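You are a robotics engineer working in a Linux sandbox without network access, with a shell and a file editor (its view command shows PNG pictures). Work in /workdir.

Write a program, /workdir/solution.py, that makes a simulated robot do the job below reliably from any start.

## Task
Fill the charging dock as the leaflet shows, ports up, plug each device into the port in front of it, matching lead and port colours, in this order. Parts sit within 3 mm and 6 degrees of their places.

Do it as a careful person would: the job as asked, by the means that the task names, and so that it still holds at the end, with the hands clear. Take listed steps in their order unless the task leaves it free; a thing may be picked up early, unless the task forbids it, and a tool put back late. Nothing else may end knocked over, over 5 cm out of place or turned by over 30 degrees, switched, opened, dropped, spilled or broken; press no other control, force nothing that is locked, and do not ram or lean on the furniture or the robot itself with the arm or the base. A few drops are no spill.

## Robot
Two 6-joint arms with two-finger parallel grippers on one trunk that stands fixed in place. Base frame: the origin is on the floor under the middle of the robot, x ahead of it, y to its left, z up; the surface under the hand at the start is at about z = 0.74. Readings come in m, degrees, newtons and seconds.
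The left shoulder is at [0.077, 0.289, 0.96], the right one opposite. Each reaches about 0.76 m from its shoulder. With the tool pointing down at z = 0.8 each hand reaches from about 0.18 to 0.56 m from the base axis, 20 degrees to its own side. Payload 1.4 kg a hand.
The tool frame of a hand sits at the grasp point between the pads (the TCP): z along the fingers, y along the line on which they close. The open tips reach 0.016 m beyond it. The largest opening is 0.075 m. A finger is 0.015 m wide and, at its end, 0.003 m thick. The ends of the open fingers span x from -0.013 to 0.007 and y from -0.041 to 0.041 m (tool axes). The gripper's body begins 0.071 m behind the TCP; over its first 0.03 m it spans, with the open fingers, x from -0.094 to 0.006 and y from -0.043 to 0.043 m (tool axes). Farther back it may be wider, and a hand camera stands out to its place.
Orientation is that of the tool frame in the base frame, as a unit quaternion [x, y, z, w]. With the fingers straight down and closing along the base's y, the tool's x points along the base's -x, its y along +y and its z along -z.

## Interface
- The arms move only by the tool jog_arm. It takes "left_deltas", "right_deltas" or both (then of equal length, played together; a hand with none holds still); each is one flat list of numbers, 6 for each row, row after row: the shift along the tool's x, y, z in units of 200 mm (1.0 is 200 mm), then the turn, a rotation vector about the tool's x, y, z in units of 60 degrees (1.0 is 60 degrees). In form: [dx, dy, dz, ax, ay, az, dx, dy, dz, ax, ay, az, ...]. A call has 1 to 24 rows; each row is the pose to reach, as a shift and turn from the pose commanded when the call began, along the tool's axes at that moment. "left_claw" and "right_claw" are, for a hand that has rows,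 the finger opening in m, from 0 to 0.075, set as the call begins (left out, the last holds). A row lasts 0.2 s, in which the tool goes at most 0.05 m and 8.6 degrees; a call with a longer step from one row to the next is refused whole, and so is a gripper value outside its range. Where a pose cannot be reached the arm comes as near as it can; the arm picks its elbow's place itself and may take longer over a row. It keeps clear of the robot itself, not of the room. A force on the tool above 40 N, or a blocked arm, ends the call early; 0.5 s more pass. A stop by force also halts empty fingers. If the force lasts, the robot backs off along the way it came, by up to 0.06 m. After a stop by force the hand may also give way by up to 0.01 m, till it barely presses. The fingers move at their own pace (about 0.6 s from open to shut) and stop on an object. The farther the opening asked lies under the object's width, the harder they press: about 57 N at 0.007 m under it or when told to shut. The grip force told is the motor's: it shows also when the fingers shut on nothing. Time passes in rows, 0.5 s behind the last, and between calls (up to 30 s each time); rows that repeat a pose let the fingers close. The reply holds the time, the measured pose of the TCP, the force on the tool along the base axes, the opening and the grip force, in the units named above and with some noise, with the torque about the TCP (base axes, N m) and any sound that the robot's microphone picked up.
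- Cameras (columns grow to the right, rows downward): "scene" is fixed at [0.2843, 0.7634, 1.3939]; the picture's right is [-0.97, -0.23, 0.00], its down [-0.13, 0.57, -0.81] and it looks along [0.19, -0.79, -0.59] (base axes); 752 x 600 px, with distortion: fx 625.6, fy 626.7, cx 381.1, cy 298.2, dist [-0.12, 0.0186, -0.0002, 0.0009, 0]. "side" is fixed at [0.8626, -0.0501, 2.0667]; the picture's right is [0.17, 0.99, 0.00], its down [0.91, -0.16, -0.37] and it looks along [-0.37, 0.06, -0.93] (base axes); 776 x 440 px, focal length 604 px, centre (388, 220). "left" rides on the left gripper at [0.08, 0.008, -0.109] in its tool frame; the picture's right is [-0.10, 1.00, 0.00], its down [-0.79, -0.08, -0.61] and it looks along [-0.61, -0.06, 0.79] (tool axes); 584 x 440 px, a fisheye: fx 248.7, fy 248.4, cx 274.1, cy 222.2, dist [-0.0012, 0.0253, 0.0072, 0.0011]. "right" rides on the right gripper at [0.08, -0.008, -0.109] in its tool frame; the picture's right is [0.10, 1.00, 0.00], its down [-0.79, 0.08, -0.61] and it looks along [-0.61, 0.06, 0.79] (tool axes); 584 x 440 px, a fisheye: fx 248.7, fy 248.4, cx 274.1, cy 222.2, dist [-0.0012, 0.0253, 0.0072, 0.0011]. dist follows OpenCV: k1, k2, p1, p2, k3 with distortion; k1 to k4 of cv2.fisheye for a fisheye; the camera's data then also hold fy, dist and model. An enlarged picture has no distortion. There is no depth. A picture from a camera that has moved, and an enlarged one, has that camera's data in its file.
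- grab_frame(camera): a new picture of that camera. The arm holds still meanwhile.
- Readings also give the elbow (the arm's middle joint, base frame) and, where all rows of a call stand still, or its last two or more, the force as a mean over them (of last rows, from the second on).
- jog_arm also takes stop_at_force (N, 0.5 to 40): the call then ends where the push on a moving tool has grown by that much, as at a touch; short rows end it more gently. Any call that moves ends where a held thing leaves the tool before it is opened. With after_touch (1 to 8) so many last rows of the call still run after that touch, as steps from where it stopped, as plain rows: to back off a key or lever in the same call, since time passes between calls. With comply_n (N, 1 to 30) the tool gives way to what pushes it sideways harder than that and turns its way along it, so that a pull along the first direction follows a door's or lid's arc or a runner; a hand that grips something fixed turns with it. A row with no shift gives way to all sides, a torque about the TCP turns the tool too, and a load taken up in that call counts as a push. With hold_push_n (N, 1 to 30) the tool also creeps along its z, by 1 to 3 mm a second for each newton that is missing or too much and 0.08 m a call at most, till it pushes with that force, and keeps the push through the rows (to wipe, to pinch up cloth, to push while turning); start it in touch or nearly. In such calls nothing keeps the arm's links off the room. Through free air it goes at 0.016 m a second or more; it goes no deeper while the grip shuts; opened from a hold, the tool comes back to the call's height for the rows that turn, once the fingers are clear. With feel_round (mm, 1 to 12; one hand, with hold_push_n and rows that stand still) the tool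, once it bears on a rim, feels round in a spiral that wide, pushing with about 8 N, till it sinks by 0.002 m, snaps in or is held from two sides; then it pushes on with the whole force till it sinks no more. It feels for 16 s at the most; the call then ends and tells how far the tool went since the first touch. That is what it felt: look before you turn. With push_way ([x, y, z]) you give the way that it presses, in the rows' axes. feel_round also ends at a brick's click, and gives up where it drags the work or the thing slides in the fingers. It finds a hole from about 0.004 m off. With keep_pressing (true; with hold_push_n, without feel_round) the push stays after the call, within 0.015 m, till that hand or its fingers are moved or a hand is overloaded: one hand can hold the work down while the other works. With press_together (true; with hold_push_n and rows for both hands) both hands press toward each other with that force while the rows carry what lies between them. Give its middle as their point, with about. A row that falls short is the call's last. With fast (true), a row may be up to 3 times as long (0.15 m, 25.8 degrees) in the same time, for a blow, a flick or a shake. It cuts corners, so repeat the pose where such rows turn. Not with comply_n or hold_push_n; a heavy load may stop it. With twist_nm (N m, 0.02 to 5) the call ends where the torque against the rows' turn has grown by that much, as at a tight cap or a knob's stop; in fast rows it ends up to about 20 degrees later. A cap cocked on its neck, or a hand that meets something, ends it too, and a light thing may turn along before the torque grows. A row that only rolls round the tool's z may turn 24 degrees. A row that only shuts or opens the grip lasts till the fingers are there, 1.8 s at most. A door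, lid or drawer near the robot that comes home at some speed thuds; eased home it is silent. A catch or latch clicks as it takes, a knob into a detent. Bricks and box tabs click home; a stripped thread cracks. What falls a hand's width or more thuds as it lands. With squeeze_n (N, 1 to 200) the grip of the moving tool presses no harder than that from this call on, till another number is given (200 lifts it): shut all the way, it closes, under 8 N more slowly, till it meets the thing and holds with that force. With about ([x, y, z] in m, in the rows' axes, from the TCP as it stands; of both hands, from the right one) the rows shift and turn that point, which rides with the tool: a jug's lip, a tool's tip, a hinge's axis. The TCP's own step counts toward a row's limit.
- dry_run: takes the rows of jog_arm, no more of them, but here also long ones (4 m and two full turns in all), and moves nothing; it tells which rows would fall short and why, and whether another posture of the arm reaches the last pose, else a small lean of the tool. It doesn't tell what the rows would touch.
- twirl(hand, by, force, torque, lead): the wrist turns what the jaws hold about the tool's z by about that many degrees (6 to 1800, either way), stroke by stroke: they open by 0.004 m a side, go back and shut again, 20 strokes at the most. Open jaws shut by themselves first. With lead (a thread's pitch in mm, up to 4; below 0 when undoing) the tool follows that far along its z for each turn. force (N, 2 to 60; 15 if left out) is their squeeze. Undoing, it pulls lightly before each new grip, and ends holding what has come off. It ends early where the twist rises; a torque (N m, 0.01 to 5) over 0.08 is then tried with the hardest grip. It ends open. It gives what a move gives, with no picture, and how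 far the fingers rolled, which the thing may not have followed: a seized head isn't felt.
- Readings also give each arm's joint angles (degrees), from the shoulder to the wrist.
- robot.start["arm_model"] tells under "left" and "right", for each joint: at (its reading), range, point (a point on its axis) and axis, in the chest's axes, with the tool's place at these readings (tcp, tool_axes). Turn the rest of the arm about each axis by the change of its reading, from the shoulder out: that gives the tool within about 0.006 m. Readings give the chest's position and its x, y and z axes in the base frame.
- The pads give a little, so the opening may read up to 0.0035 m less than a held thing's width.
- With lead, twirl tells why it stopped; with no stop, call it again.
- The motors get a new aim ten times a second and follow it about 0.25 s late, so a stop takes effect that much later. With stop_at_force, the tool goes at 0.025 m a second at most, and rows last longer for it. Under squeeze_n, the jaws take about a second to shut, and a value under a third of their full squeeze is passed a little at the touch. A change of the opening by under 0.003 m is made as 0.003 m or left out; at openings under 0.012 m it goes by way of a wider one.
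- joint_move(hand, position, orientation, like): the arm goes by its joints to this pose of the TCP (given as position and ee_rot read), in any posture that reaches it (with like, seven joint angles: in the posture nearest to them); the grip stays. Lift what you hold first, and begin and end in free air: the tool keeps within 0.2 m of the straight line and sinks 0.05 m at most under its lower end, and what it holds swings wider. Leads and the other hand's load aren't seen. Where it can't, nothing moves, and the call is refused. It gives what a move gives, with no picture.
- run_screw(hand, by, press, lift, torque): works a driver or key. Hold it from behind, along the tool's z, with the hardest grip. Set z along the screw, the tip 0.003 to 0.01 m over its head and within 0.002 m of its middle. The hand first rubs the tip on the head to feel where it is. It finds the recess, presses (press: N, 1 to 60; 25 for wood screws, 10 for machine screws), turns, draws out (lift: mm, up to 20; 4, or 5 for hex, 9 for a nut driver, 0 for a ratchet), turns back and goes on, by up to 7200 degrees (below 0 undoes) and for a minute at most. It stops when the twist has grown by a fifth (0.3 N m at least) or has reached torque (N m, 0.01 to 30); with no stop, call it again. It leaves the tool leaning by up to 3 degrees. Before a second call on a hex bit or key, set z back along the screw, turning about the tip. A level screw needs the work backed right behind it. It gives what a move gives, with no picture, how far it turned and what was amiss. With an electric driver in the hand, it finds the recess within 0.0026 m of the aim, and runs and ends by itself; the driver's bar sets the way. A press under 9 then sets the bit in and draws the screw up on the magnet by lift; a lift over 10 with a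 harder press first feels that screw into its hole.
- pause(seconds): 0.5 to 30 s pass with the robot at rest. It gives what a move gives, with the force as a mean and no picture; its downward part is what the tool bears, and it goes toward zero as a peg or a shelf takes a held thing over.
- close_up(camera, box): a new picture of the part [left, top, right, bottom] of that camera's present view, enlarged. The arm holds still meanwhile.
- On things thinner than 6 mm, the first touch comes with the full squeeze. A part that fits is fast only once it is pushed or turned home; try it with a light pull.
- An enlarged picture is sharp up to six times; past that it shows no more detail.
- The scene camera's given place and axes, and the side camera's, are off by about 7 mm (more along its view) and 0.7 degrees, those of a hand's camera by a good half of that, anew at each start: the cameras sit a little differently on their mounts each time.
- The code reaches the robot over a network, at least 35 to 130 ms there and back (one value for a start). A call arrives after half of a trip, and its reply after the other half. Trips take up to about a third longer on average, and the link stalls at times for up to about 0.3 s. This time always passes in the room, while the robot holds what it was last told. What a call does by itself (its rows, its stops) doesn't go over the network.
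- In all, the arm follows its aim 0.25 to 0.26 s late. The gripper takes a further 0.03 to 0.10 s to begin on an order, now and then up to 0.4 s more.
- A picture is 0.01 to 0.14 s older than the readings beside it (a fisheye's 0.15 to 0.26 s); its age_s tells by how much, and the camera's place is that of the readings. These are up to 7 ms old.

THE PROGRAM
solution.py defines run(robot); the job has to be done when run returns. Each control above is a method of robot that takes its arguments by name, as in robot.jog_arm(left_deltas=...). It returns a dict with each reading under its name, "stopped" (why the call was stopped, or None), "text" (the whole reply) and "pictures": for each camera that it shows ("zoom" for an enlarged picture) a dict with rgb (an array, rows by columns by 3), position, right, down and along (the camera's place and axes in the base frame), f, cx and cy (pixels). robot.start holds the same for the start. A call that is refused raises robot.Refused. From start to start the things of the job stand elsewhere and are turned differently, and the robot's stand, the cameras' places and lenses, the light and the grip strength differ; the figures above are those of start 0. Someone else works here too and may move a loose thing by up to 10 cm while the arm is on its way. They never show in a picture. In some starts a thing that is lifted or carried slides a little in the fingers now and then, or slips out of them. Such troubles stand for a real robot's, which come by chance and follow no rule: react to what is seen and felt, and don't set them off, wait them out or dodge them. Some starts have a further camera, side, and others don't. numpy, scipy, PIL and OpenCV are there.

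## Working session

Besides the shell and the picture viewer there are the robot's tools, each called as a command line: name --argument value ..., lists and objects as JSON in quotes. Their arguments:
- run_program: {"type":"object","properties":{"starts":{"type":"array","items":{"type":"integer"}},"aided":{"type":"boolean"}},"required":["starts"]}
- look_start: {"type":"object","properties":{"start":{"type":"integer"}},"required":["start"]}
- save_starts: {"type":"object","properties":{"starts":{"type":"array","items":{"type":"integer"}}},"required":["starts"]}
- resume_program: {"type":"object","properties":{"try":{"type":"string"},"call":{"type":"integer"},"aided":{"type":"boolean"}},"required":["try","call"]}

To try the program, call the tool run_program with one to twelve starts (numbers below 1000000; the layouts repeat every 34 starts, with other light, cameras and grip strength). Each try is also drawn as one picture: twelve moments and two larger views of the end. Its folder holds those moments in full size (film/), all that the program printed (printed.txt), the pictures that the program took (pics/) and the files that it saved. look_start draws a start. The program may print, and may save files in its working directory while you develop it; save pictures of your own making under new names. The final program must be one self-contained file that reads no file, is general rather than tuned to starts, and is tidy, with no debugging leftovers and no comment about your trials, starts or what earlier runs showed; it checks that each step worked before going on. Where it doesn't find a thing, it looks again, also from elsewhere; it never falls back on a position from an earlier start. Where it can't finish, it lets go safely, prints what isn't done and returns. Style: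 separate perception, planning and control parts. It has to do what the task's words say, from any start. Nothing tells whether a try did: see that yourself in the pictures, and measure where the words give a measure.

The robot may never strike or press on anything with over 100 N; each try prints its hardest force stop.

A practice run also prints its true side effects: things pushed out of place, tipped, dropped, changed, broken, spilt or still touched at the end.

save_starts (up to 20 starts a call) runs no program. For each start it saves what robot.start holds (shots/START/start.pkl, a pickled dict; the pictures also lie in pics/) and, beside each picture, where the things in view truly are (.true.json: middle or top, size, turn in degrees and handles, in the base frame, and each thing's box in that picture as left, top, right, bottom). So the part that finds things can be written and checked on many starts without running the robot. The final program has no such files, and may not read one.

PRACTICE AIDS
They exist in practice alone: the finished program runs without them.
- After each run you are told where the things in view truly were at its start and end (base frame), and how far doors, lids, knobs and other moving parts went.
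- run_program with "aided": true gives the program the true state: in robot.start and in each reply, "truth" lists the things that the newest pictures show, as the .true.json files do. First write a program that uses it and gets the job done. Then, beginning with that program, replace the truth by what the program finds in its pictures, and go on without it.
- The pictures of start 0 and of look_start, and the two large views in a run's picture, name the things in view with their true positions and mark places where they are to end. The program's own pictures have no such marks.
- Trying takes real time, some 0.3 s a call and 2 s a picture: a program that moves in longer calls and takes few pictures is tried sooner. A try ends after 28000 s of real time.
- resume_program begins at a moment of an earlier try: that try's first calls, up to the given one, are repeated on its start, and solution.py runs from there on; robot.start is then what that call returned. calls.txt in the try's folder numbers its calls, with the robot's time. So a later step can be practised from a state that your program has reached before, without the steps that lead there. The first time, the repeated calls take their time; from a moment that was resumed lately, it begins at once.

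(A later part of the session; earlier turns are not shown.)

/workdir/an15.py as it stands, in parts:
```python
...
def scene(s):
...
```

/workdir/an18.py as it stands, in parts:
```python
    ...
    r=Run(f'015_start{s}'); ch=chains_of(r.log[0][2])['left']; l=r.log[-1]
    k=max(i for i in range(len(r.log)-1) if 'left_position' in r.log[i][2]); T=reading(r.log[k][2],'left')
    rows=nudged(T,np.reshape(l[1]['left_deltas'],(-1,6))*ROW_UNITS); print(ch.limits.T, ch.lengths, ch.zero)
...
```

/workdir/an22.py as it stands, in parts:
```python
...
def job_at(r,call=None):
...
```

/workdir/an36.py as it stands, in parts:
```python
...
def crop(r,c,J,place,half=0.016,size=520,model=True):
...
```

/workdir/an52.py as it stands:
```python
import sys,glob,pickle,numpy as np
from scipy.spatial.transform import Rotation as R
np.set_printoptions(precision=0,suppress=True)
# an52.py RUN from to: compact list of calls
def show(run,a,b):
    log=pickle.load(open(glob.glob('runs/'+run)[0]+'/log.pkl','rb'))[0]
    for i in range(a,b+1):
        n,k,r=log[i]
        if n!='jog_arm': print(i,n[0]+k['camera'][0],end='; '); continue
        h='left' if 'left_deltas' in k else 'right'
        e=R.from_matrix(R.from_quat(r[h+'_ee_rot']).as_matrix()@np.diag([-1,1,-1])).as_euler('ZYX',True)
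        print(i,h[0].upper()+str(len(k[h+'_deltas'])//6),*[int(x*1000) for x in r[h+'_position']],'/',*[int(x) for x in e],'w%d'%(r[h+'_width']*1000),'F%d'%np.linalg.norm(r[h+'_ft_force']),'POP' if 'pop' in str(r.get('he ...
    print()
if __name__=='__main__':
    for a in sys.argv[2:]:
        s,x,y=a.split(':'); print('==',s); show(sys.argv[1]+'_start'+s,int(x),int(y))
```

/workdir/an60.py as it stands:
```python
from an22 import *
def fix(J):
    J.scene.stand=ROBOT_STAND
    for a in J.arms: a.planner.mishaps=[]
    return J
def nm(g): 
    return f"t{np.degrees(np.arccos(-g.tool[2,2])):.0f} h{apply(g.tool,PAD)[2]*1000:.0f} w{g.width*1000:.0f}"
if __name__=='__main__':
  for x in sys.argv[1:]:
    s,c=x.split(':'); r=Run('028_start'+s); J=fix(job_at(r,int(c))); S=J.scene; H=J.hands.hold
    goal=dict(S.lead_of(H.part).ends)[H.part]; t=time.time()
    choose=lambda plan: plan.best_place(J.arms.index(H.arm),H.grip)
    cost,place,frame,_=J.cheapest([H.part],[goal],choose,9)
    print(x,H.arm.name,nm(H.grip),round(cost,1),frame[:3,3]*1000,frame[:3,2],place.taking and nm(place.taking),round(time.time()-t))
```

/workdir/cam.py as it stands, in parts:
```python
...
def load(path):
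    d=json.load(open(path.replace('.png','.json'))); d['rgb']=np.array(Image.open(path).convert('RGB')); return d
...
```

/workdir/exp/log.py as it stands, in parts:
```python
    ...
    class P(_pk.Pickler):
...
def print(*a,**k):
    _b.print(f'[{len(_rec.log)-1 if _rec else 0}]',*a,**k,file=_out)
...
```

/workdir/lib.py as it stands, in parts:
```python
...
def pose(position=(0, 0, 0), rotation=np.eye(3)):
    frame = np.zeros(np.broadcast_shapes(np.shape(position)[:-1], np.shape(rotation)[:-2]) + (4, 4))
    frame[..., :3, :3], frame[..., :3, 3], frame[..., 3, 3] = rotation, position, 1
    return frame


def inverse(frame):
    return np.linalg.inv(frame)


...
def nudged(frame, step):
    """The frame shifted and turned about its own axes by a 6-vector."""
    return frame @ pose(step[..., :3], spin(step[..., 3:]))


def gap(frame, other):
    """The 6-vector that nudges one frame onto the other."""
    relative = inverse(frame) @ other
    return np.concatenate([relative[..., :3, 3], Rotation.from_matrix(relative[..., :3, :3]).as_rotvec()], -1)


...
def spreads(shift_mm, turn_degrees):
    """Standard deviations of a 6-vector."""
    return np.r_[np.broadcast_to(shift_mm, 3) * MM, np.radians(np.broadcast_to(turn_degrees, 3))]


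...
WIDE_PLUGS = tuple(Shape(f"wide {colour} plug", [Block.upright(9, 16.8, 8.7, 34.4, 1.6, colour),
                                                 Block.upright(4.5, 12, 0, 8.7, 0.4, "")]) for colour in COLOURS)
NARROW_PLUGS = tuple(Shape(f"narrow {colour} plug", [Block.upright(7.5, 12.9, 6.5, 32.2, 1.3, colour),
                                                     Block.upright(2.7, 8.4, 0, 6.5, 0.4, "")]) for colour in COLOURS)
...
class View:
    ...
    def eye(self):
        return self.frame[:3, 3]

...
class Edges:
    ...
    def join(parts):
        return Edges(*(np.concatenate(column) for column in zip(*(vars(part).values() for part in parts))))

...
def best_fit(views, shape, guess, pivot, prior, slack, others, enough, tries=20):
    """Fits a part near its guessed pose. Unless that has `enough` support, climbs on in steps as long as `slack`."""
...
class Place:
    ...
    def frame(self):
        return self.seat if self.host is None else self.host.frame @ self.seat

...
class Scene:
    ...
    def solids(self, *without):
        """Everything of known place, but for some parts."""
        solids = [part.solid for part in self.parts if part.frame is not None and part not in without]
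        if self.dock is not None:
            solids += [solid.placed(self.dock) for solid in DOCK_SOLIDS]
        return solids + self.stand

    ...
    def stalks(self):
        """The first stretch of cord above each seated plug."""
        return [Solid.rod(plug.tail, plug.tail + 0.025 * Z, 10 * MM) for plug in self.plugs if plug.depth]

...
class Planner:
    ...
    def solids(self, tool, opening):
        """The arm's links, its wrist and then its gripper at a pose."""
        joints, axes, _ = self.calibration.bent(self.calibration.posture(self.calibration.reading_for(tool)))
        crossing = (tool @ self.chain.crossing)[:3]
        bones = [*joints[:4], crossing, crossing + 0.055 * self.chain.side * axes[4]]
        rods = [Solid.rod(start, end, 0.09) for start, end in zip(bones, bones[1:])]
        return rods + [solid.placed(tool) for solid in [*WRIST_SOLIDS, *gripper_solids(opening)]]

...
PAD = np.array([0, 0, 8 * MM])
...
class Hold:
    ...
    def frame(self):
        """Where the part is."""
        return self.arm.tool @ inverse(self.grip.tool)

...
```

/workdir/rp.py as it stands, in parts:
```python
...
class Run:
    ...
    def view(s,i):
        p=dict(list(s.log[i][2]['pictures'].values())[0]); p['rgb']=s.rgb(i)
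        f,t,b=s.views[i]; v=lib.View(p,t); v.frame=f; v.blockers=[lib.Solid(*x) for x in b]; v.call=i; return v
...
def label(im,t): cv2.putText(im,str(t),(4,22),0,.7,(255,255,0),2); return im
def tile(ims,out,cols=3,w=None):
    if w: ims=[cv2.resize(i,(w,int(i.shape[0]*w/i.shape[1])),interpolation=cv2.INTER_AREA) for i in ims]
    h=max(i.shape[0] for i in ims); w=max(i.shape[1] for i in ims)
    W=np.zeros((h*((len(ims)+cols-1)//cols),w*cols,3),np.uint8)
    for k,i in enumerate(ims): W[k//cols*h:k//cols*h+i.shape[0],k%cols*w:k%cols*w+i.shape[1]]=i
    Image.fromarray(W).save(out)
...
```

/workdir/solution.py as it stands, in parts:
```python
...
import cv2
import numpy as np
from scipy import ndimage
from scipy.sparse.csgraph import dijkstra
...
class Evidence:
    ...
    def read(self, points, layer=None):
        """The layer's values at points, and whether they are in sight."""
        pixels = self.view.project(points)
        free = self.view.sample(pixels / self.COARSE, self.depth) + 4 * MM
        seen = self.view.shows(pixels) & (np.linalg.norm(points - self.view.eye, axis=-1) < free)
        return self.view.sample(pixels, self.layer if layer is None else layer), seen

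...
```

View /workdir/pics/a.png

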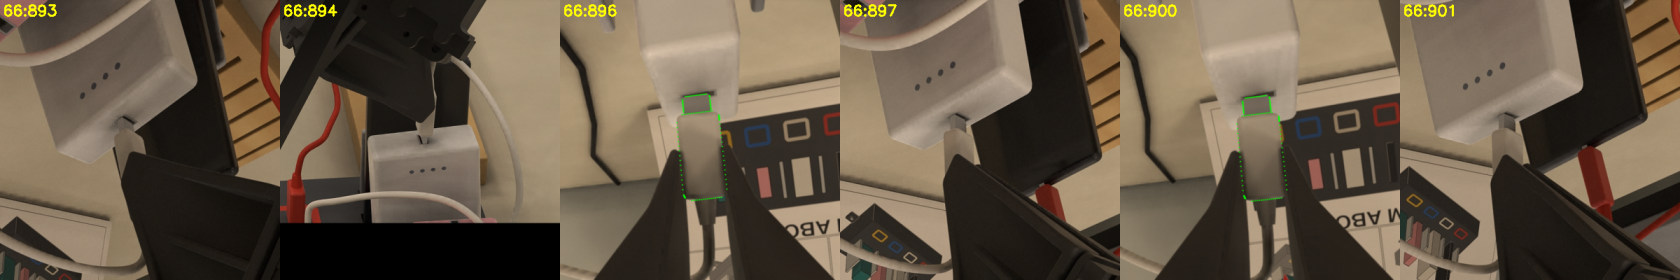

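```bash
cd /workdir && cat > an66.py <<'E'
import sys,re,glob,pickle,numpy as np
for d in sorted(sum((glob.glob('runs/'+a) for a in sys.argv[1:]),[])):
    log=pickle.load(open(d+'/log.pkl','rb'))[0]
    out=[];name='';P=[]
    for ln in open(d+'/out.txt'):
        m=re.match(r'\[(\d+)\]\s+(\S+)(.*)',ln)
        if not m: continue
        t=m[3].replace('[',' ').replace(']',' ').split()
        if m[2]=='gauge' and 'plug' in ln: name=t[0][0].upper()+t[1][0]
        if m[2]=='dip': P=[]
        if m[2]=='press':
            h='left' if 'left_deltas' in log[int(m[1])][1] else 'right'
            P.append((t[0],float(t[9]),float(t[3]),h[0].upper()+('e' if log[int(m[1])][2][h+'_width']<.01 else '')))
        if m[2]=='down' and t[-1] in('True','False'):
            out.append(f"{name}{P[-1][3]}{'' if t[-1]=='True' else 'X'}:{P[-1][0]}/{max(p[1] for p in P):.0f}")
    print(d[-11:],*out)
E
python3 an66.py '028*' '029*'; sed -n '/def bearing/,/^$/p' src/50_kin.py; grep -n "GIVE\|FLEX\|STIFF" src/*.py | head
```

```text
028_start36 WrL:20/19 NrReX:24/34 NrReX:20/15 WwR:10/11 NwReX:28/34 NwRe:10/14 WbL:15/15 NbL:10/12 WyL:15/17 NyL:10/13 NrLX:24/37 NrL:15/20
028_start37 WrR:15/15 NrL:10/11 WwR:15/13 WbR:20/16 NbL:10/14 WyR:20/11 NyL:15/19
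028_start38 WwL:10/8 NwRX:36/28 WbR:20/15 NbR:10/12 WyR:20/11 NyR:10/10 WrLe:15/21 NrLe:10/12 NwL:10/14 WwR:10/7
028_start41 WrL:20/23 NrR:15/19 WwR:24/15 NwL:10/16 WbR:24/12 WyR:15/13 NyR:15/18 NbR:24/20
028_start44 WrL:20/17 NrL:20/24 WwL:15/13 NwL:15/20 WbL:10/10 WyR:20/18 NyRX:24/36 NbRe:15/18 NyReX:28/36 NyReX:28/32 NyReX:36/28 NyReX:24/33
028_start45 WrL:15/12 NrL:10/12 WwL:15/12 NwRe:15/21 WbL:15/14 NbR:15/16 WyL:15/13 NyL:15/20
028_start47 WrL:20/23 NrL:10/13 WbR:20/15 NbL:15/20
028_start48 WrL:10/10 NrL:20/25 WwR:15/13 NwL:10/11 WbRX:28/32 WbRX:24/32 WbRX:28/36 WbRX:28/34 WbRX:36/31 WbRX:28/33 WbRX:28/35 WbRX:24/33 WbRX:24/32 WbRX:24/32 WbRX:36/26 WbRX:36/31 WbRX:24/37 WbRX:28/36 WbReX:28/35 WbReX:28/38 WbReX:36/31 WbRe:15/12 NbR:10/14 WyR:28/17 NyR:28/31
028_start50 WrR:15/14 NrL:10/13 WwR:15/9 WbR:15/8 NbL:10/12 WyR:28/17 NyR:10/13
028_start51 WrL:15/15 NrLX:20/33 NrLX:28/37 NrLX:24/36 NrLX:20/33 NrLX:20/33 NrL:20/25 WwL:10/9 NwL:15/19 WbR:20/14 NbL:15/21 WyLeX:20/32
028_start52 WrL:20/12 NrL:15/20 WwL:15/12 WbR:15/11 NbL:10/10 WyR:20/12 NyL:10/12 NwLX:36/31 NwLX:24/32 NwL:10/12
028_start53 WrL:10/9 NrL:10/12 WwR:20/13 NwLX:24/34 NwLX:24/35 NwLX:24/34 NwL:20/24 WbR:20/10 NbRX:36/30 NbRe:15/14 WyR:24/10 NyR:10/11
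029_start55 WrL:20/14 NrL:10/14 WwL:15/12 NwL:10/13 WbR:15/17 NbRX:36/31 NbR:5/10 WyR:15/12 NyL:10/12
029_start56 WrL:15/14 WwR:15/14 NwL:15/19 WbL:15/15 NbLX:24/34 NbR:15/20 WyR:20/17 NyR:10/10
029_start57 WrR:15/15 NrLX:24/34 NrL:15/19 WwR:15/10 WbR:20/11 NbRe:15/18
029_start59 WrR:15/16 NrL:15/17 WwR:10/9 NwL:15/20 WbR:20/19 NbL:10/14 WyR:20/13 NyRe:10/11
029_start60 WrR:20/15 NrL:10/14 WwR:20/13 NwL:10/13 WbL:15/20 NbR:10/8 WyR:28/14
029_start63 WrL:15/14 NrL:15/19 WwR:15/13 NwReX:36/31 NwRe:10/14 WbR:15/13 NbL:10/12 WyR:24/11 NyR:15/21
029_start64 WrL:15/11 NrL:15/16 WwL:15/12 NwRe:10/15 WwL:15/11 WbL:15/16 NbL:15/20
029_start65 WrL:10/9 NrL:15/18 WwR:20/11 NwL:15/20 WbR:24/13 NbRe:15/20 WyR:24/13 NyR:10/10
029_start66 WrL:15/13 NrReX:5/0 NrRe:15/18 WwL:15/14 NwLX:24/32 WbR:15/12 NbLX:24/32 NbRX:15/2
029_start67 WrR:15/15 NrL:15/17 WwL:15/14 NwL:15/21 WbL:10/10 NbL:15/18 WyR:20/16 NyReX:28/32
029_start68 WrR:15/14 NrL:10/12 WwL:15/13 NwReX:36/30 WbL:15/18 NbL:10/11
029_start69 WrL:15/11 NrL:10/12 WwL:20/12 NwRe:15/17 WbL:15/14 NbReX:36/32 NbReX:28/35 NbReX:32/34 NbReX:32/37 NbReX:32/36 NbReX:10/8 NbReX:10/4
    def bearing(self, tool, point, newtons):
        """The aims at which the soft joints keep the tool at a pose while it pushes down at a point with each of some forces."""
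        angles = self.solve(tool)[0]
        points, axes, model = self.links(angles)
        give = np.c_[newtons] * np.cross(axes, point - points)[:, 2] / JOINT_STIFFNESS
        return self.forward(angles - np.degrees(give)) @ inverse(model) @ tool

src/50_kin.py:8:JOINT_STIFFNESS = np.array([154.0, 180.0, 209.0, 12.6, 13.4, 14.0])
src/50_kin.py:70:        give = np.c_[newtons] * np.cross(axes, point - points)[:, 2] / JOINT_STIFFNESS
```

```bash
cd /workdir && cat res.py; cat exp/go_lead.py; python3 - <<'E'
import pickle
for s,a,b in (('66',850,890),('56',1000,1040)):
    print([k for k in pickle.load(open(f'runs/029_start{s}/snaps.pkl','rb')) if a<=k<=b])
E
sed -n '866,868p' runs/029_start66/calls.txt | cut -c1-100; python3 an52.py 029 56:1020:1047
```

```text
"""res.py RUN INDEX [script]: builds solution.py to go on from the last snapshot at or before my log index; prints the call to resume at."""
import sys,glob,pickle,os,re
run,idx=sys.argv[1],int(sys.argv[2]); d=glob.glob(f'/workdir/runs/{run}')[0]
sn=pickle.load(open(d+'/snaps.pkl','rb')); k=max(c for c in sn if c<=idx)
m=re.search(r'^_BASE=(\d+)',open(d+'/solution.py').read(),re.M); base=int(m[1]) if m else 0
script=open(sys.argv[3]).read() if len(sys.argv)>3 else 'def go(job,robot): job.do()\n'
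open('/workdir/exp/_resume.py','w').write(open('/workdir/exp/snap.py').read()+f'\n_BASE={base+k}\n_STATE={sn[k]!r}\n'+script+'''
def run(robot):
    job=load_job(_STATE,robot,globals())
    for a in job.arms:
        if not isinstance(a.load,Load): a.load=Load(a.load)
        if not hasattr(a,'partner'): a.partner,a.snapped=job.arms[a is job.arms[0]],False
        if not hasattr(a,'heard'):
            a.heard=set()
            for p in job.scene.plugs: p.snapped=bool(p.depth)
            for l in job.scene.leads:
                if l.handled: l.haunt=l.port.frame[:3,3]*(1,1,0)+(-0.1,-0.1,TABLE_Z)
    if job.scene.bare.shape!=job.scene.cells.shape[:2]: job.scene.bare=np.zeros(job.scene.cells.shape[:2],bool)
    go(job,robot)
''')
os.system('python3 /workdir/build.py /workdir/exp/_resume.py /workdir/exp/log.py'); print(os.path.basename(d),'index',k,'call',base+k, 'snaps',sorted(sn))
def go(job,robot):
    global _LIMIT
    _LIMIT=420
    job.connect(next(l for l in job.scene.leads if l.open_ends))
[852, 865]
[1000, 1010, 1021]
866 1665.4 s jog_arm
867 1669.2 s jog_arm
868 1673.9 s jog_arm
== 56
1020 R6 323 -73 956 / 49 -61 41 w19 F1  ; 1021 cl; 1022 R19 231 -534 991 / -29 -10 1 w19 F5  ; 1023 L24 482 -141 911 / 0 -55 -3 w12 F8  ; 1024 R15 492 -267 1010 / 20 -53 44 w19 F2  ; 1025 L6 481 -142 898 / 0 -55 -3 w12 F11  ; 1026 cl; 1027 cr; 1028 L6 481 -141 900 / 0 -55 -3 w12 F2  ; 1029 L2 482 -140 895 / 0 -55 -3 w12 F2  ; 1030 L2 482 -140 895 / 0 -55 -3 w12 F2  ; 1031 L2 481 -141 894 / 0 -54 -3 w12 F4  ; 1032 cl; 1033 cr; 1034 L2 483 -142 894 / 0 -54 -3 w12 F7  ; 1035 L2 483 -141 892 / 0 -54 -3 w12 F1  ; 1036 L5 484 -143 890 / 1 -54 -4 w12 F6  ; 1037 L5 483 -144 886 / 1 -54 -4 w12 F11  ; 1038 L5 481 -144 883 / 1 -54 -4 w12 F17  ; 1039 L5 479 -144 878 / 0 -54 -3 w12 F23  ; 1040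 L5 478 -143 870 / 0 -53 -2 w12 F28  ; 1041 L5 478 -143 868 / 0 -53 -2 w12 F34  ; 1042 L5 481 -144 881 / 1 -54 -4 w12 F19  ; 1043 L5 485 -141 890 / 1 -54 -4 w12 F10  ; 1044 L5 481 -139 899 / 0 -53 -2 w12 F2  ; 1045 R4 447 -270 989 / 24 -47 34 w19 F2  ; 1046 L6 481 -139 894 / 0 -53 -2 w12 F4  ; 1047 cl; 
```

```bash
cd /workdir && cat > rep.py <<'E'
"""rep.py script run:from:to ...: solution.py that replays logged calls; the case is chosen by the hand's position"""
import sys,pickle
cases=[]
for a in sys.argv[2:]:
    run,x,y=a.split(':'); log=pickle.load(open(f'runs/{run}/log.pkl','rb'))[0]
    x,y=int(x),int(y); last=[l[2] for l in log[:x+1] if 'left_position' in l[2]][-1]
    cases.append((list(map(float,last['left_position'])),{i:(log[i][0],{k:(v if isinstance(v,(str,float,int)) else [round(float(u),6) if k!='box' else int(u) for u in v]) for k,v in log[i][1].items()}) for i in range(x+1,y+1)}))
open('solution.py','w').write('import numpy as np\nCASES='+repr(cases)+'\n'+open(sys.argv[1]).read()+'''
def run(robot):
    r=robot.pause(seconds=0.5)
    go(robot,min(CASES,key=lambda c:np.linalg.norm(np.array(c[0])-r['left_position']))[1])
''')
E
cat > exp/go_press.py <<'E'
def go(robot,calls):
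    boxes={}; ks=sorted(calls); first=max(k for k in ks if calls[k][0]=='close_up')+2
    for k in ks:
        n,kw=calls[k]
        if n=='close_up': boxes[kw['camera']]=kw['box']; continue
        r=robot.jog_arm(**kw)
        if k>=first:
            print(k,r['left_ft_force'],r['left_moment'],r.get('heard'))
            for c in ('left','right'): robot.close_up(camera=c,box=boxes[c])
E
python3 rep.py exp/go_press.py 029_start66:865:889 029_start56:1021:1044; python3 -c "import solution"
```

```text
(no output)
```

resume_program --try "029_start66" --call 865

```text
start 66: the program ran to its end; ended at 1701 s after 41 calls; force stops 0; side effects: cd white lead c is still touched; cd white lead is still touched; picture: runs/030_start66/film.png
truly, at the start (base frame, m): dock divider middle [0.529, 0.271, 0.775], turned -90.0 degrees; dock divider middle [0.529, 0.235, 0.775], turned -90.0 degrees; dock divider middle [0.529, 0.199, 0.775], turned -90.0 degrees; dock divider middle [0.528, 0.163, 0.775], turned -90.0 degrees; dock divider middle [0.528, 0.127, 0.775], turned -90.0 degrees; small phone middle [0.528, 0.091, 0.807], turned -90.0 degrees; big battery pack middle [0.588, 0.021, 0.792], turned 84.0 degrees; slim battery pack middle [0.592, -0.082, 0.786], turned 135.0 degrees; pocket speaker middle [0.373, 0.043, 0.78], turned -57.0 degrees; short red lead middle [0.411, -0.319, 0.742]; wide red plug middle [0.353, -0.236, 0.744], turned 24.0 degrees; narrow red plug middle [0.388, -0.221, 0.744], turned 24.0 degrees; short white lead middle [0.705, -0.364, 0.742]; wide white plug middle [0.704, -0.262, 0.744], turned -10.0 degrees; narrow white plug middle [0.741, -0.27, 0.744], turned -10.0 degrees; short blue lead middle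 [0.552, -0.352, 0.742]
truly, at the end (base frame, m): dock divider middle [0.502, -0.212, 0.79], turned -90.0 degrees; dock divider middle [0.502, -0.156, 0.79], turned -90.0 degrees; dock divider middle [0.502, -0.044, 0.79], turned -90.0 degrees; dock divider middle [0.502, -0.1, 0.79], turned -90.0 degrees; dock divider middle [0.502, 0.012, 0.79], turned -90.0 degrees; small phone middle [0.502, -0.013, 0.816], turned -90.0 degrees; big battery pack middle [0.499, -0.072, 0.814], turned 90.0 degrees; slim battery pack middle [0.502, -0.128, 0.8], turned 90.0 degrees; pocket speaker middle [0.502, -0.184, 0.794], turned -90.0 degrees; short red lead middle [0.465, 0.033, 0.872]; wide red plug middle [0.432, -0.016, 0.785], turned 91.0 degrees; narrow red plug middle [0.502, -0.008, 0.888], turned 89.0 degrees; short white lead middle [0.496, -0.115, 0.872]; wide white plug middle [0.432, -0.072, 0.785], turned -91.0 degrees; narrow white plug middle [0.496, -0.072, 0.881], turned 89.0 degrees; short blue lead middle [0.552, -0.352, 0.742]
880 [-0.2, 0.6, 0.2] [0.01, 0.08, -0.03] None
881 [-0.1, -0.1, 1.7] [-0.02, 0.04, -0.03] None
882 [-3.3, 2.6, 8.5] [-0.15, -0.13, -0.03] None
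883 [-3.5, 0.3, 15.8] [-0.23, -0.21, 0.05] None
884 [-3.8, -0.1, 23.6] [-0.39, -0.29, -0.02] None
885 [-5.6, 1.3, 26.6] [-0.46, -0.42, -0.03] None
886 [-2.9, 1.2, 33.6] [-0.55, -0.46, -0.12] None
887 [-4.5, 1.4, 19.0] [-0.23, -0.26, -0.06] None
888 [-4.4, 5.7, -0.3] [0.02, -0.1, 0.05] None
889 [-0.3, -0.3, 0.5] [0.04, -0.02, 0.02] None
```

```bash
cd /workdir && cat > tp.py <<'E'
import sys,glob
from rp import *
fs=sorted((f for f in glob.glob(f'runs/{sys.argv[1]}/pics/*zoom*.png')),key=lambda f:int(f.split('/')[-1].split('_')[0]))
sel=eval('fs'+sys.argv[2]); ims=[]
for f in sel:
    im=np.array(Image.open(f).convert('RGB')); h,w=im.shape[:2]; c=float(sys.argv[5]) if len(sys.argv)>5 else 0
    im=im[int(h*c*.6):int(h*(1-c*1.2)),int(w*c):int(w*(1-c))]
    ims.append(label(cv2.resize(im,(300,int(300*im.shape[0]/im.shape[1])),interpolation=cv2.INTER_AREA),f.split('/')[-1][:3]))
tile(ims,'pics/a.png',int(sys.argv[3]),int(sys.argv[4]))
E
python3 tp.py 030_start66 '[0:14:2]+fs[1:14:2]' 7 240 0.22
```

```text
(no output)
```

View /workdir/pics/a.png

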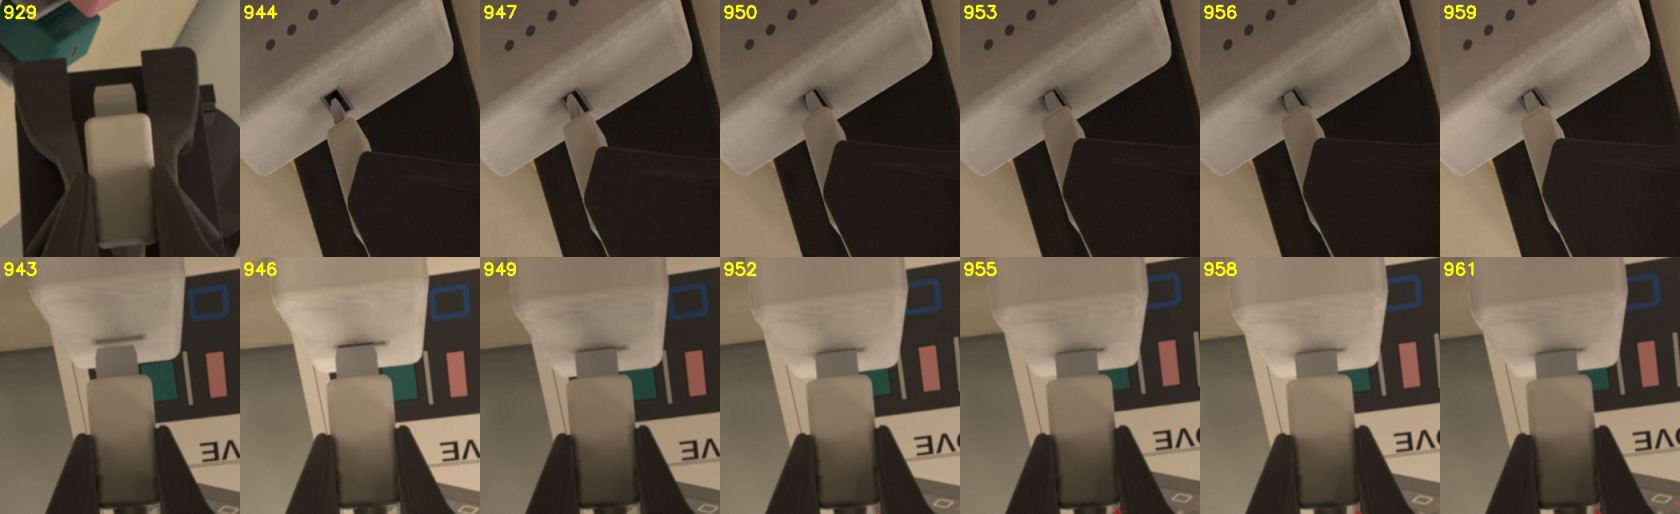

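```bash
cd /workdir && cat > exp/go_press.py <<'E'
from scipy.spatial.transform import Rotation
def go(robot,calls):
    boxes={}; ks=sorted(calls); first=max(k for k in ks if calls[k][0]=='close_up')+2
    def show(t,r):
        print(t,r['left_ft_force'],r.get('heard'))
        robot.close_up(camera='left',box=boxes['left'])
    def move(r,ds):
        R=Rotation.from_quat(r['left_ee_rot']).as_matrix()
        return robot.jog_arm(left_deltas=np.c_[np.array(ds)/1000@R/.2,np.zeros((len(ds),3))].ravel().tolist())
    for k in ks:
        n,kw=calls[k]
        if n=='close_up': boxes[kw['camera']]=kw['box']; continue
        r=robot.jog_arm(**kw)
        if k==first+3:
            show(k,r)
            for d in (4,4,-12,-4,8):
                r=move(r,[(0,d*s,0) for s in (.25,.5,.75,1,1)]); show(d,r)
        elif k>first+3: show(k,r)
        if k==first+6: break
E
python3 rep.py exp/go_press.py 029_start66:865:889
```

```text
(no output)
```

resume_program --try "029_start66" --call 865

```text
start 66: the program ran to its end; ended at 1703 s after 32 calls; force stops 0; side effects: cd white lead c is still touched; cd white lead is still touched; picture: runs/031_start66/film.png
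truly, at the start (base frame, m): dock divider middle [0.529, 0.271, 0.775], turned -90.0 degrees; dock divider middle [0.529, 0.235, 0.775], turned -90.0 degrees; dock divider middle [0.529, 0.199, 0.775], turned -90.0 degrees; dock divider middle [0.528, 0.163, 0.775], turned -90.0 degrees; dock divider middle [0.528, 0.127, 0.775], turned -90.0 degrees; small phone middle [0.528, 0.091, 0.807], turned -90.0 degrees; big battery pack middle [0.588, 0.021, 0.792], turned 84.0 degrees; slim battery pack middle [0.592, -0.082, 0.786], turned 135.0 degrees; pocket speaker middle [0.373, 0.043, 0.78], turned -57.0 degrees; short red lead middle [0.411, -0.319, 0.742]; wide red plug middle [0.353, -0.236, 0.744], turned 24.0 degrees; narrow red plug middle [0.388, -0.221, 0.744], turned 24.0 degrees; short white lead middle [0.705, -0.364, 0.742]; wide white plug middle [0.704, -0.262, 0.744], turned -10.0 degrees; narrow white plug middle [0.741, -0.27, 0.744], turned -10.0 degrees; short blue lead middle [0.552, -0.352, 0.742]
truly, at the end (base frame, m): dock divider middle [0.502, -0.212, 0.79], turned -90.0 degrees; dock divider middle [0.502, -0.156, 0.79], turned -90.0 degrees; dock divider middle [0.502, -0.044, 0.79], turned -90.0 degrees; dock divider middle [0.502, -0.1, 0.79], turned -90.0 degrees; dock divider middle [0.502, 0.012, 0.79], turned -90.0 degrees; small phone middle [0.502, -0.013, 0.816], turned -90.0 degrees; big battery pack middle [0.502, -0.072, 0.806], turned 90.0 degrees; slim battery pack middle [0.502, -0.128, 0.8], turned 90.0 degrees; pocket speaker middle [0.502, -0.184, 0.794], turned -90.0 degrees; short red lead middle [0.465, 0.033, 0.872]; wide red plug middle [0.432, -0.016, 0.785], turned 91.0 degrees; narrow red plug middle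 [0.502, -0.008, 0.888], turned 89.0 degrees; short white lead middle [0.495, -0.117, 0.868]; wide white plug middle [0.432, -0.072, 0.785], turned -91.0 degrees; narrow white plug middle [0.501, -0.072, 0.868], turned 90.0 degrees; short blue lead middle [0.552, -0.352, 0.742]
883 [-4.0, 0.4, 16.2] None
4 [-2.8, -1.5, 16.2] None
4 [-1.7, -2.8, 15.6] None
-12 [-4.5, 2.7, 17.2] None
-4 [-1.5, 2.5, 14.2] None
8 [3.0, -4.1, 10.9] snap
884 [0.7, -0.2, 19.7] None
885 [0.0, -1.3, 24.0] None
886 [-0.2, -1.6, 28.2] None
```

```bash
cd /workdir; python3 tp.py 031_start66 '[-9:]' 9 190 0.28
```

```text
(no output)
```

View /workdir/pics/a.png

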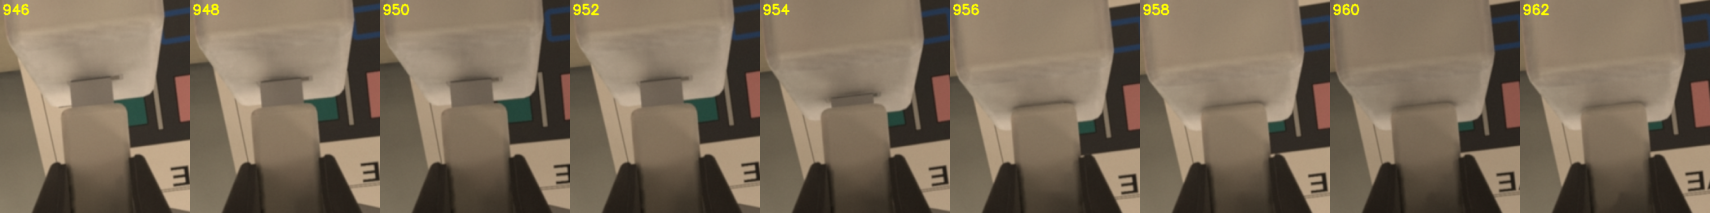

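```bash
cd /workdir && ls runs/029_start63 runs/029_start63/film; ls start0/pics; python3 - <<'E'
import json,glob
f=glob.glob('shots/*/pics/*scene*.true.json')[0]; t=json.load(open(f))
print(type(t), (list(t.keys()) if isinstance(t,dict) else ''))
for x in (t if isinstance(t,list) else t['things']):
    if 'phone' in str(x): print(x)
E
cat src/36_fit.py; sed -n '/^def fit_pose/,/^def [a-z_]*(/p' src/20_view.py
```

```text
runs/029_start63:
calls.txt
film
film.png
log.pkl
out.txt
pics
printed.txt
snaps.pkl
solution.py

runs/029_start63/film:
00_0s.png
01_48s.png
02_138s.png
03_223s.png
04_355s.png
05_545s.png
06_821s.png
07_974s.png
08_1210s.png
09_1423s.png
10_1937s.png
11_2234s.png
000_left.json
000_left.png
000_right.json
000_right.png
000_scene.json
000_scene.png
000_side.json
000_side.png
<class 'dict'> ['time_s', 'things']
{'name': 'small phone', 'centre': [0.337, 0.149, 0.807], 'size': [0.01, 0.059, 0.124], 'yaw': -117.0, 'tilt': 0, 'foot_top_z': [0.745, 0.869], 'box': [413, 309, 456, 371]}


# ======================================================================
# Perception: measuring a part whose pose is roughly known
# ======================================================================

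FINE_REACHES = (4 * MM, 3 * MM, 2 * MM, 1.2 * MM, 0.8 * MM)
WIDE_REACHES = (11 * MM, 7 * MM, *FINE_REACHES)


def fit_part(views, shape, guess, pivot, prior, others, reaches=FINE_REACHES):
    """Fits a part's edges. `prior` tells how far it may shift and turn along the axes of the `pivot` frame."""
    inside = inverse(pivot) @ guess
    fit = fit_pose(views, lambda view, frame: shape_edges(shape, view, frame @ inside, others).placed(inside),
                   pivot, prior, reaches)
    carry = adjoint(inside)
    return Fit(fit.frame @ inside, carry.T @ fit.information @ carry, fit.support, fit.count)


def best_fit(views, shape, guess, pivot, prior, slack, others, enough, tries=20):
    """Fits a part near its guessed pose. Unless that has `enough` support, climbs on in steps as long as `slack`."""
    best, inside = fit_part(views, shape, guess, pivot, prior, others, FINE_REACHES[1:]), inverse(pivot) @ guess
    to_beat = best.support + 0.1
    for attempt, step in enumerate(np.random.default_rng(0).normal(size=(tries, 6)) * slack):
        if best.support > (0.86 if attempt else enough):
            break
        start = nudged(best.frame @ inverse(inside), step * (attempt > 0))
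        fit = fit_part(views, shape, start @ inside, start, slack, others, WIDE_REACHES[min(attempt, 1):])
        merit = fit.support - 0.008 * np.sum((gap(pivot, fit.frame @ inverse(inside)) / slack) ** 2)
        if merit > to_beat and fit.count > 0.9 * best.count:
            best, to_beat = fit, merit + 0.03
    return best


def port_up(view, shape, frame, others):
    """A device's pose, turned end for end if the view shows that its port is at the other end."""
    ends = frame, frame @ pose(shape.size[2] * Z, turn(X, 180))
    for end, other_end in (ends, ends[::-1]):
        rim = socket_edges(shape)
        points = apply(end, rim.points)
        if unit(view.eye - points[0]) @ end[:3, 2] > 0.4 and view.sees(points, others).all():
            found = match_edges(view, rim, end, 2.5 * MM, faintest=9.0)
            return end if len(found.points) > 0.4 * found.sought else other_end
    return frame


def colour_share(views, shape, frame, others):
    """How much of what the views show of a part's place has the part's colour."""
    block = shape.body
    points = apply(frame, block.centre + lattice(*[(-0.3, -0.1, 0.1, 0.3)] * 3) * block.size)
    ratios = np.vstack([view.sample(view.project(points[view.sees(points, others)])) / view.table for view in views])
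    return float(np.mean(likeness(ratios, block.tint) > 0.08 + likeness(ratios, "table"))) if len(ratios) else 0.0


def anchor(view, edges, others, shift_mm):
    """Moves a view so that edges of known place show where they belong. Tells whether that worked."""
    edges = edges[view.sees(edges.points, others)]
    if len(edges.points) < 25:
        return False
    middle = pose(edges.points.mean(0))
    model = edges.placed(inverse(middle))
    fit = fit_pose([view], lambda *_: model, middle, spreads(shift_mm, 0.15 * shift_mm), (2.2 * shift_mm * MM, *FINE_REACHES))
    print("   anchor", round(fit.support, 2), fit.count, gap(middle, fit.frame) * U)
    if fit.support > 0.5:
        view.frame = middle @ inverse(fit.frame) @ view.frame
    return fit.support > 0.5


def anchor_at_socket(view, mouth, others, shift_mm):
    """Moves a view across its line of sight so that a socket's dark hole shows where it belongs. Tells whether that worked."""
    edges = Edges.rectangle((0, 0, 0), SOCKET_HOLE, corner=0.3 * MM, step=0.5 * MM)
    sides = edges.across @ (1, 2, 0)
    edges = edges.placed(mouth)
    seen = view.sees(edges.points, others) & (unit(view.eye - mouth[:3, 3])[2] > 0.12)
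    scale = view.focal[0] / (inverse(view.frame) @ mouth)[2, 3]
    steps = np.arange(-2.5, 2.51, 1 / 30) * shift_mm * MM
    shifts = lattice(steps, steps, [0])
    light = np.log(view.image.mean(-1) + 10)
    rim, hole = (view.sample(view.project(edges.points + out * MM * edges.across) + scale * shifts[:, None, :2], light) for out in (0.35, -0.55))
    contrast = np.tanh((rim - hole) / 0.2)
    means = [contrast[:, seen & (sides == side)].mean(1) for side in set(sides[seen]) if np.sum(seen & (sides == side)) > 2]
    if len(means) < 2:
        return False
    merit = (np.mean(means, 0) + np.min(means, 0)) / 2 - 0.02 * (np.linalg.norm(shifts, axis=1) / (shift_mm * MM)) ** 2
    best = (merit > merit.max() - 0.04) & (np.linalg.norm(shifts - shifts[merit.argmax()], axis=1) < 0.6 * MM)
    print("   socket", round(merit.max(), 2), len(means), shifts[best].mean(0)[:2] * 1000)
    if merit.max() > 0.6:
        view.frame = view.frame @ pose(-shifts[best].mean(0))
    return merit.max() > 0.6
def fit_pose(views, model, guess, prior, reaches, start=None, edge_noise=1.8):
    """Moves a model from its guessed pose onto the edges of the views.

    `model(view, frame)` gives the edges to expect, `prior` the standard deviations of the
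    guess along its own axes, `reaches` the search width of each round in metres.
    """
    frame = guess if start is None else start
    steps = np.diag([1e-5] * 3 + [1e-4] * 3)
    stiffness = np.diag(1 / np.asarray(prior) ** 2)
    for reach in reaches:
        found = [match_edges(view, model(view, frame), frame, reach) for view in views]
        weights = np.concatenate([m.weights for m in found])
        if len(weights) < 8:
            return Fit(frame, np.zeros((6, 6)), 0.0, 0)
        widths = np.concatenate([np.full(len(m.weights), reach * m.view.focal[0] / np.linalg.norm(
            m.view.eye - frame[:3, 3])) for m in found])
        for share in (0.6, 0.35, 0.2, 0.12):
            errors = np.concatenate([m.errors(frame) for m in found])
            slopes = np.stack([(np.concatenate([m.errors(nudged(frame, s)) for m in found]) - errors) / s.sum()
                               for s in steps], 1)
            trust = weights / (1 + (errors / np.maximum(share * widths, 0.7)) ** 2) ** 2 / edge_noise ** 2
            information = slopes.T @ (slopes * trust[:, None])
            pull = stiffness @ gap(frame, guess) - slopes.T @ (trust * errors)
            frame = nudged(frame, np.linalg.solve(information + stiffness, pull))
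    close = np.abs(np.concatenate([m.errors(frame) for m in found])) < np.maximum(0.15 * widths, 1.0)
    return Fit(frame, information, close.sum() / sum(m.sought for m in found), int(close.sum()))



def outline(block, eye):
```

```bash
cd /workdir && python3 - <<'E'
from PIL import Image
im=Image.open('runs/029_start63/film.png'); print(im.size)
w,h=im.size
im.crop((0,int(h*.6),w,h)).save('pics/a.png')
E
```

```text
(1280, 1000)
```

View /workdir/pics/a.png

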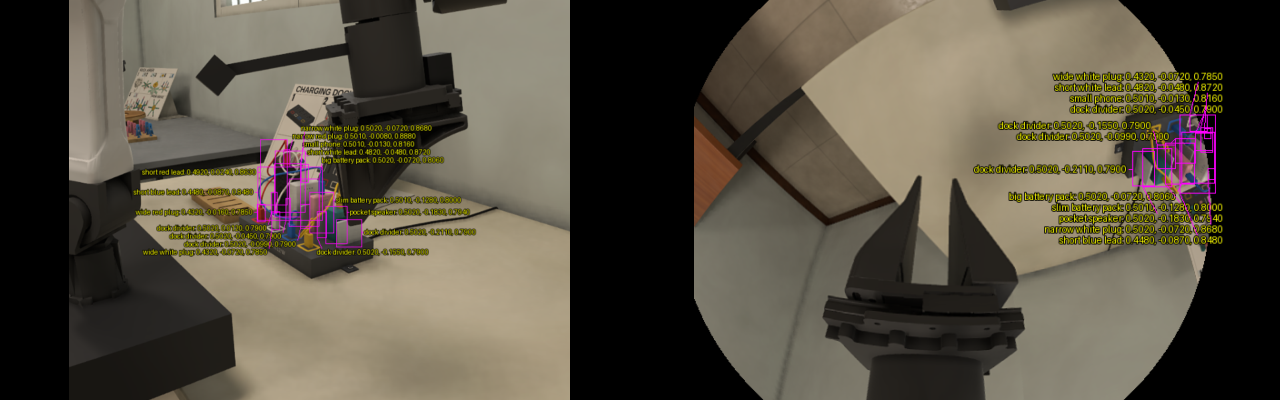

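```bash
cd /workdir && cat > an67.py <<'E'
from an60 import *
import re,io,contextlib
from multiprocessing import Pool
SH={s.name:s for s in (*WIDE_PLUGS,*NARROW_PLUGS)}
def one(name):
    r=Run(name); rows=[]; put=None; G=[]
    for l in open(r.d+'/out.txt'):
        m=re.match(r'\[(\d+)\]\s+(\S+)(.*)',l)
        if not m: continue
        c=int(m[1]); t=m[3].replace('[',' ').replace(']',' ').split()
        if m[2]=='PUT': put=c
        if m[2]=='gauge' and 'plug' in l: G.append(dict(put=put,c=c,name=' '.join(t[:3]),sup=float(t[4]),gap=np.array(t[-6:],float)/U,sides=[],pressed=None))
        if m[2]=='side' and G: G[-1]['sides'].append((c,float(t[0])))
        if m[2]=='down' and G and t[-1] in('True','False'): G[-1]['pressed']=t[-1]
    fits={n[1]:n[3] for n in r.notes if n[0]=='fit'}; last=None
    for g in G:
        v=r.view(g['c']); shape=SH[g['name']]
        if last is None or last[0]!=g['put']:
            J=fix(job_at(r,g['put'])); guess=fits[g['c']]@inverse(nudged(np.eye(4),g['gap'])); first=True
        else: guess=v.frame@last[1]; first=False
        if J.hands.hold is None: continue
        tool=v.frame@inverse(J.hands.hold.arm.calibration.mount)
        views=[v]+[r.view(c) for c,_ in g['sides'][:1]]; others=J.scene.solids()+J.scene.stalks()
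        prior = spreads([1.5, 0.4, 1.5], [0.8, 2, 0.8]) if len(views) > 1 else spreads([0.5, 0.4, 0.5], [0.8, 0.6, 0.8])
        f=best_fit(views,shape,guess,tool@pose(PAD),prior,spreads([4,.5,4],[1,9,1]),others,0.7)
        old=fits[([g['c']]+[c for c,s in g['sides'] if s>.5])[-1]]
        last=(g['put'],inverse(v.frame)@(f.frame if f.support>.45 else guess))
        rows.append((name[:3]+name[-2:],g['c'],g['name'],first,g['sup'],[s for _,s in g['sides']],f.support,gap(guess,f.frame)*U,gap(old,f.frame)*U,g['pressed']))
    return rows
if __name__=='__main__':
    names=[d.split('/')[-1] for d in sorted(glob.glob('runs/029*'))]
    with Pool(2) as p: R=sum(p.map(one,names),[])
    pickle.dump(R,open('an67.pkl','wb'))
E
time OMP_NUM_THREADS=1 python3 an67.py >/dev/null; cat > an68.py <<'E'
import pickle,numpy as np
np.set_printoptions(precision=1,suppress=True,linewidth=200)
R=pickle.load(open('an67.pkl','rb'))
ok=[r for r in R if r[-1]=='True']
print(len(R),len(ok),'support pct',np.percentile([r[6]*100 for r in ok],[0,5,25,50]),'diff to old',np.percentile(np.abs([r[8] for r in ok]),[50,95],axis=0))
for r in R:
    if r[0][3:] in('55','57','59','60','63','64','65') and (r[6]<.5 or np.abs(r[8][:3]).max()>1.2 or np.abs(r[7][3:]).max()>5): print(r[0][3:],r[1],r[2][:9],int(r[3]),r[4],r[5],round(r[6],2),r[7],r[9] or '')
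E
python3 an68.py | tr -s ' '
```

```text
278 79 support pct [44.7 51.2 60.8 67. ] diff to old [[0.1 0. 0.1 0.2 0.4 0.2]
 [0.5 0.4 0.9 1.2 2.7 1.9]]
55 494 narrow re 0 0.77 [0.82] 0.52 [ 0.3 0.1 -0.8 0.2 -3.8 0. ] True
55 781 narrow wh 0 0.6 [0.7] 0.46 [ 1. 0.2 0.4 -0.3 -1.6 0.1] True
55 920 narrow bl 1 0.78 [0.68] 0.59 [-5.4 0.3 -4. 0.9 9.1 -0.9] 
55 923 narrow bl 0 0.84 [0.39] 0.52 [ 1.3 -0.1 0.3 -0.2 -1.1 -0.1] 
55 926 narrow bl 0 0.79 [0.4] 0.51 [-0.1 -0. 0. -0.1 0.1 -0.1] 
57 645 narrow re 0 0.77 [0.49] 0.44 [ 4.3 0.2 0.1 -0.1 5.1 0.4] 
57 884 narrow wh 1 0.4 [] 0.6 [-0.9 -3.1 -4.7 -7.2 1.4 0.4] 
57 892 narrow wh 1 0.42 [] 0.42 [ 0.1 0.1 0.1 0.1 -0.2 -0.1] 
57 900 narrow wh 1 0.33 [] 0.37 [ 0. -0.3 -0.4 -0.1 0. 0. ] 
59 775 narrow bl 1 0.78 [0.73] 0.79 [-1.9 0.1 0.4 0.6 8.5 0.3] 
60 1042 narrow ye 1 0.42 [] 0.41 [-0.1 0.9 0.1 0.8 0. -0.1] 
60 1051 narrow ye 1 0.4 [] 0.31 [ 13.4 0.2 5.1 -0.4 -14.3 0.7] 
60 1060 narrow ye 1 0.35 [] 0.35 [ 0. -0. 0. 0. -0. 0.] 
60 1142 narrow ye 1 0.62 [0.68] 0.51 [ 0. 1.6 -3.1 -4.3 -0.3 1.3] 
63 662 narrow wh 0 0.63 [0.22, 0.13] 0.66 [ 0. -0.5 0.5 0.2 0. -0. ] 
63 673 narrow wh 0 0.65 [0.29, 0.31] 0.46 [-0.2 0.7 -0.8 0. 0.4 0.1] False
63 692 narrow wh 0 0.43 [] 0.53 [ 0.2 0.1 0.1 0.1 -0.3 0. ] 
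63 700 narrow wh 1 0.59 [0.6] 0.39 [ 1. -14.3 -4.6 -24.4 -0.8 -2.7] 
63 709 narrow wh 1 0.67 [0.72] 0.51 [-0. 0.5 -0.2 1.1 -0. 0.1] 
63 1074 narrow ye 1 0.61 [0.31, 0.93] 0.47 [ 0.2 0.1 0.1 -0. -1. 0.1] 
64 727 narrow re 0 0.69 [0.6] 0.49 [ 1. -0.2 -0. -0. -0.5 0.1] 
64 730 narrow re 0 0.68 [0.65] 0.54 [ 0.9 0.1 0.1 -0.4 -1.3 0.2] 
64 944 wide whit 1 0.7 [0.82] 0.73 [-2.1 0.1 0.5 0.3 7.7 0.3] 
65 1095 wide yell 1 0.86 [0.48, 0.7] 0.69 [-0.2 0. -0.1 0.2 2.9 0. ] 
65 1102 wide yell 0 0.66 [0.41, 0.66] 0.56 [-0.6 0. 0. 0.2 1. 0.2] True
65 1231 narrow ye 0 0.74 [0.79] 0.45 [ 0.5 0.1 -0.1 0.2 -1.4 0. ] True
real	2m59.423s
user	5m48.686s
sys	0m0.460s
```

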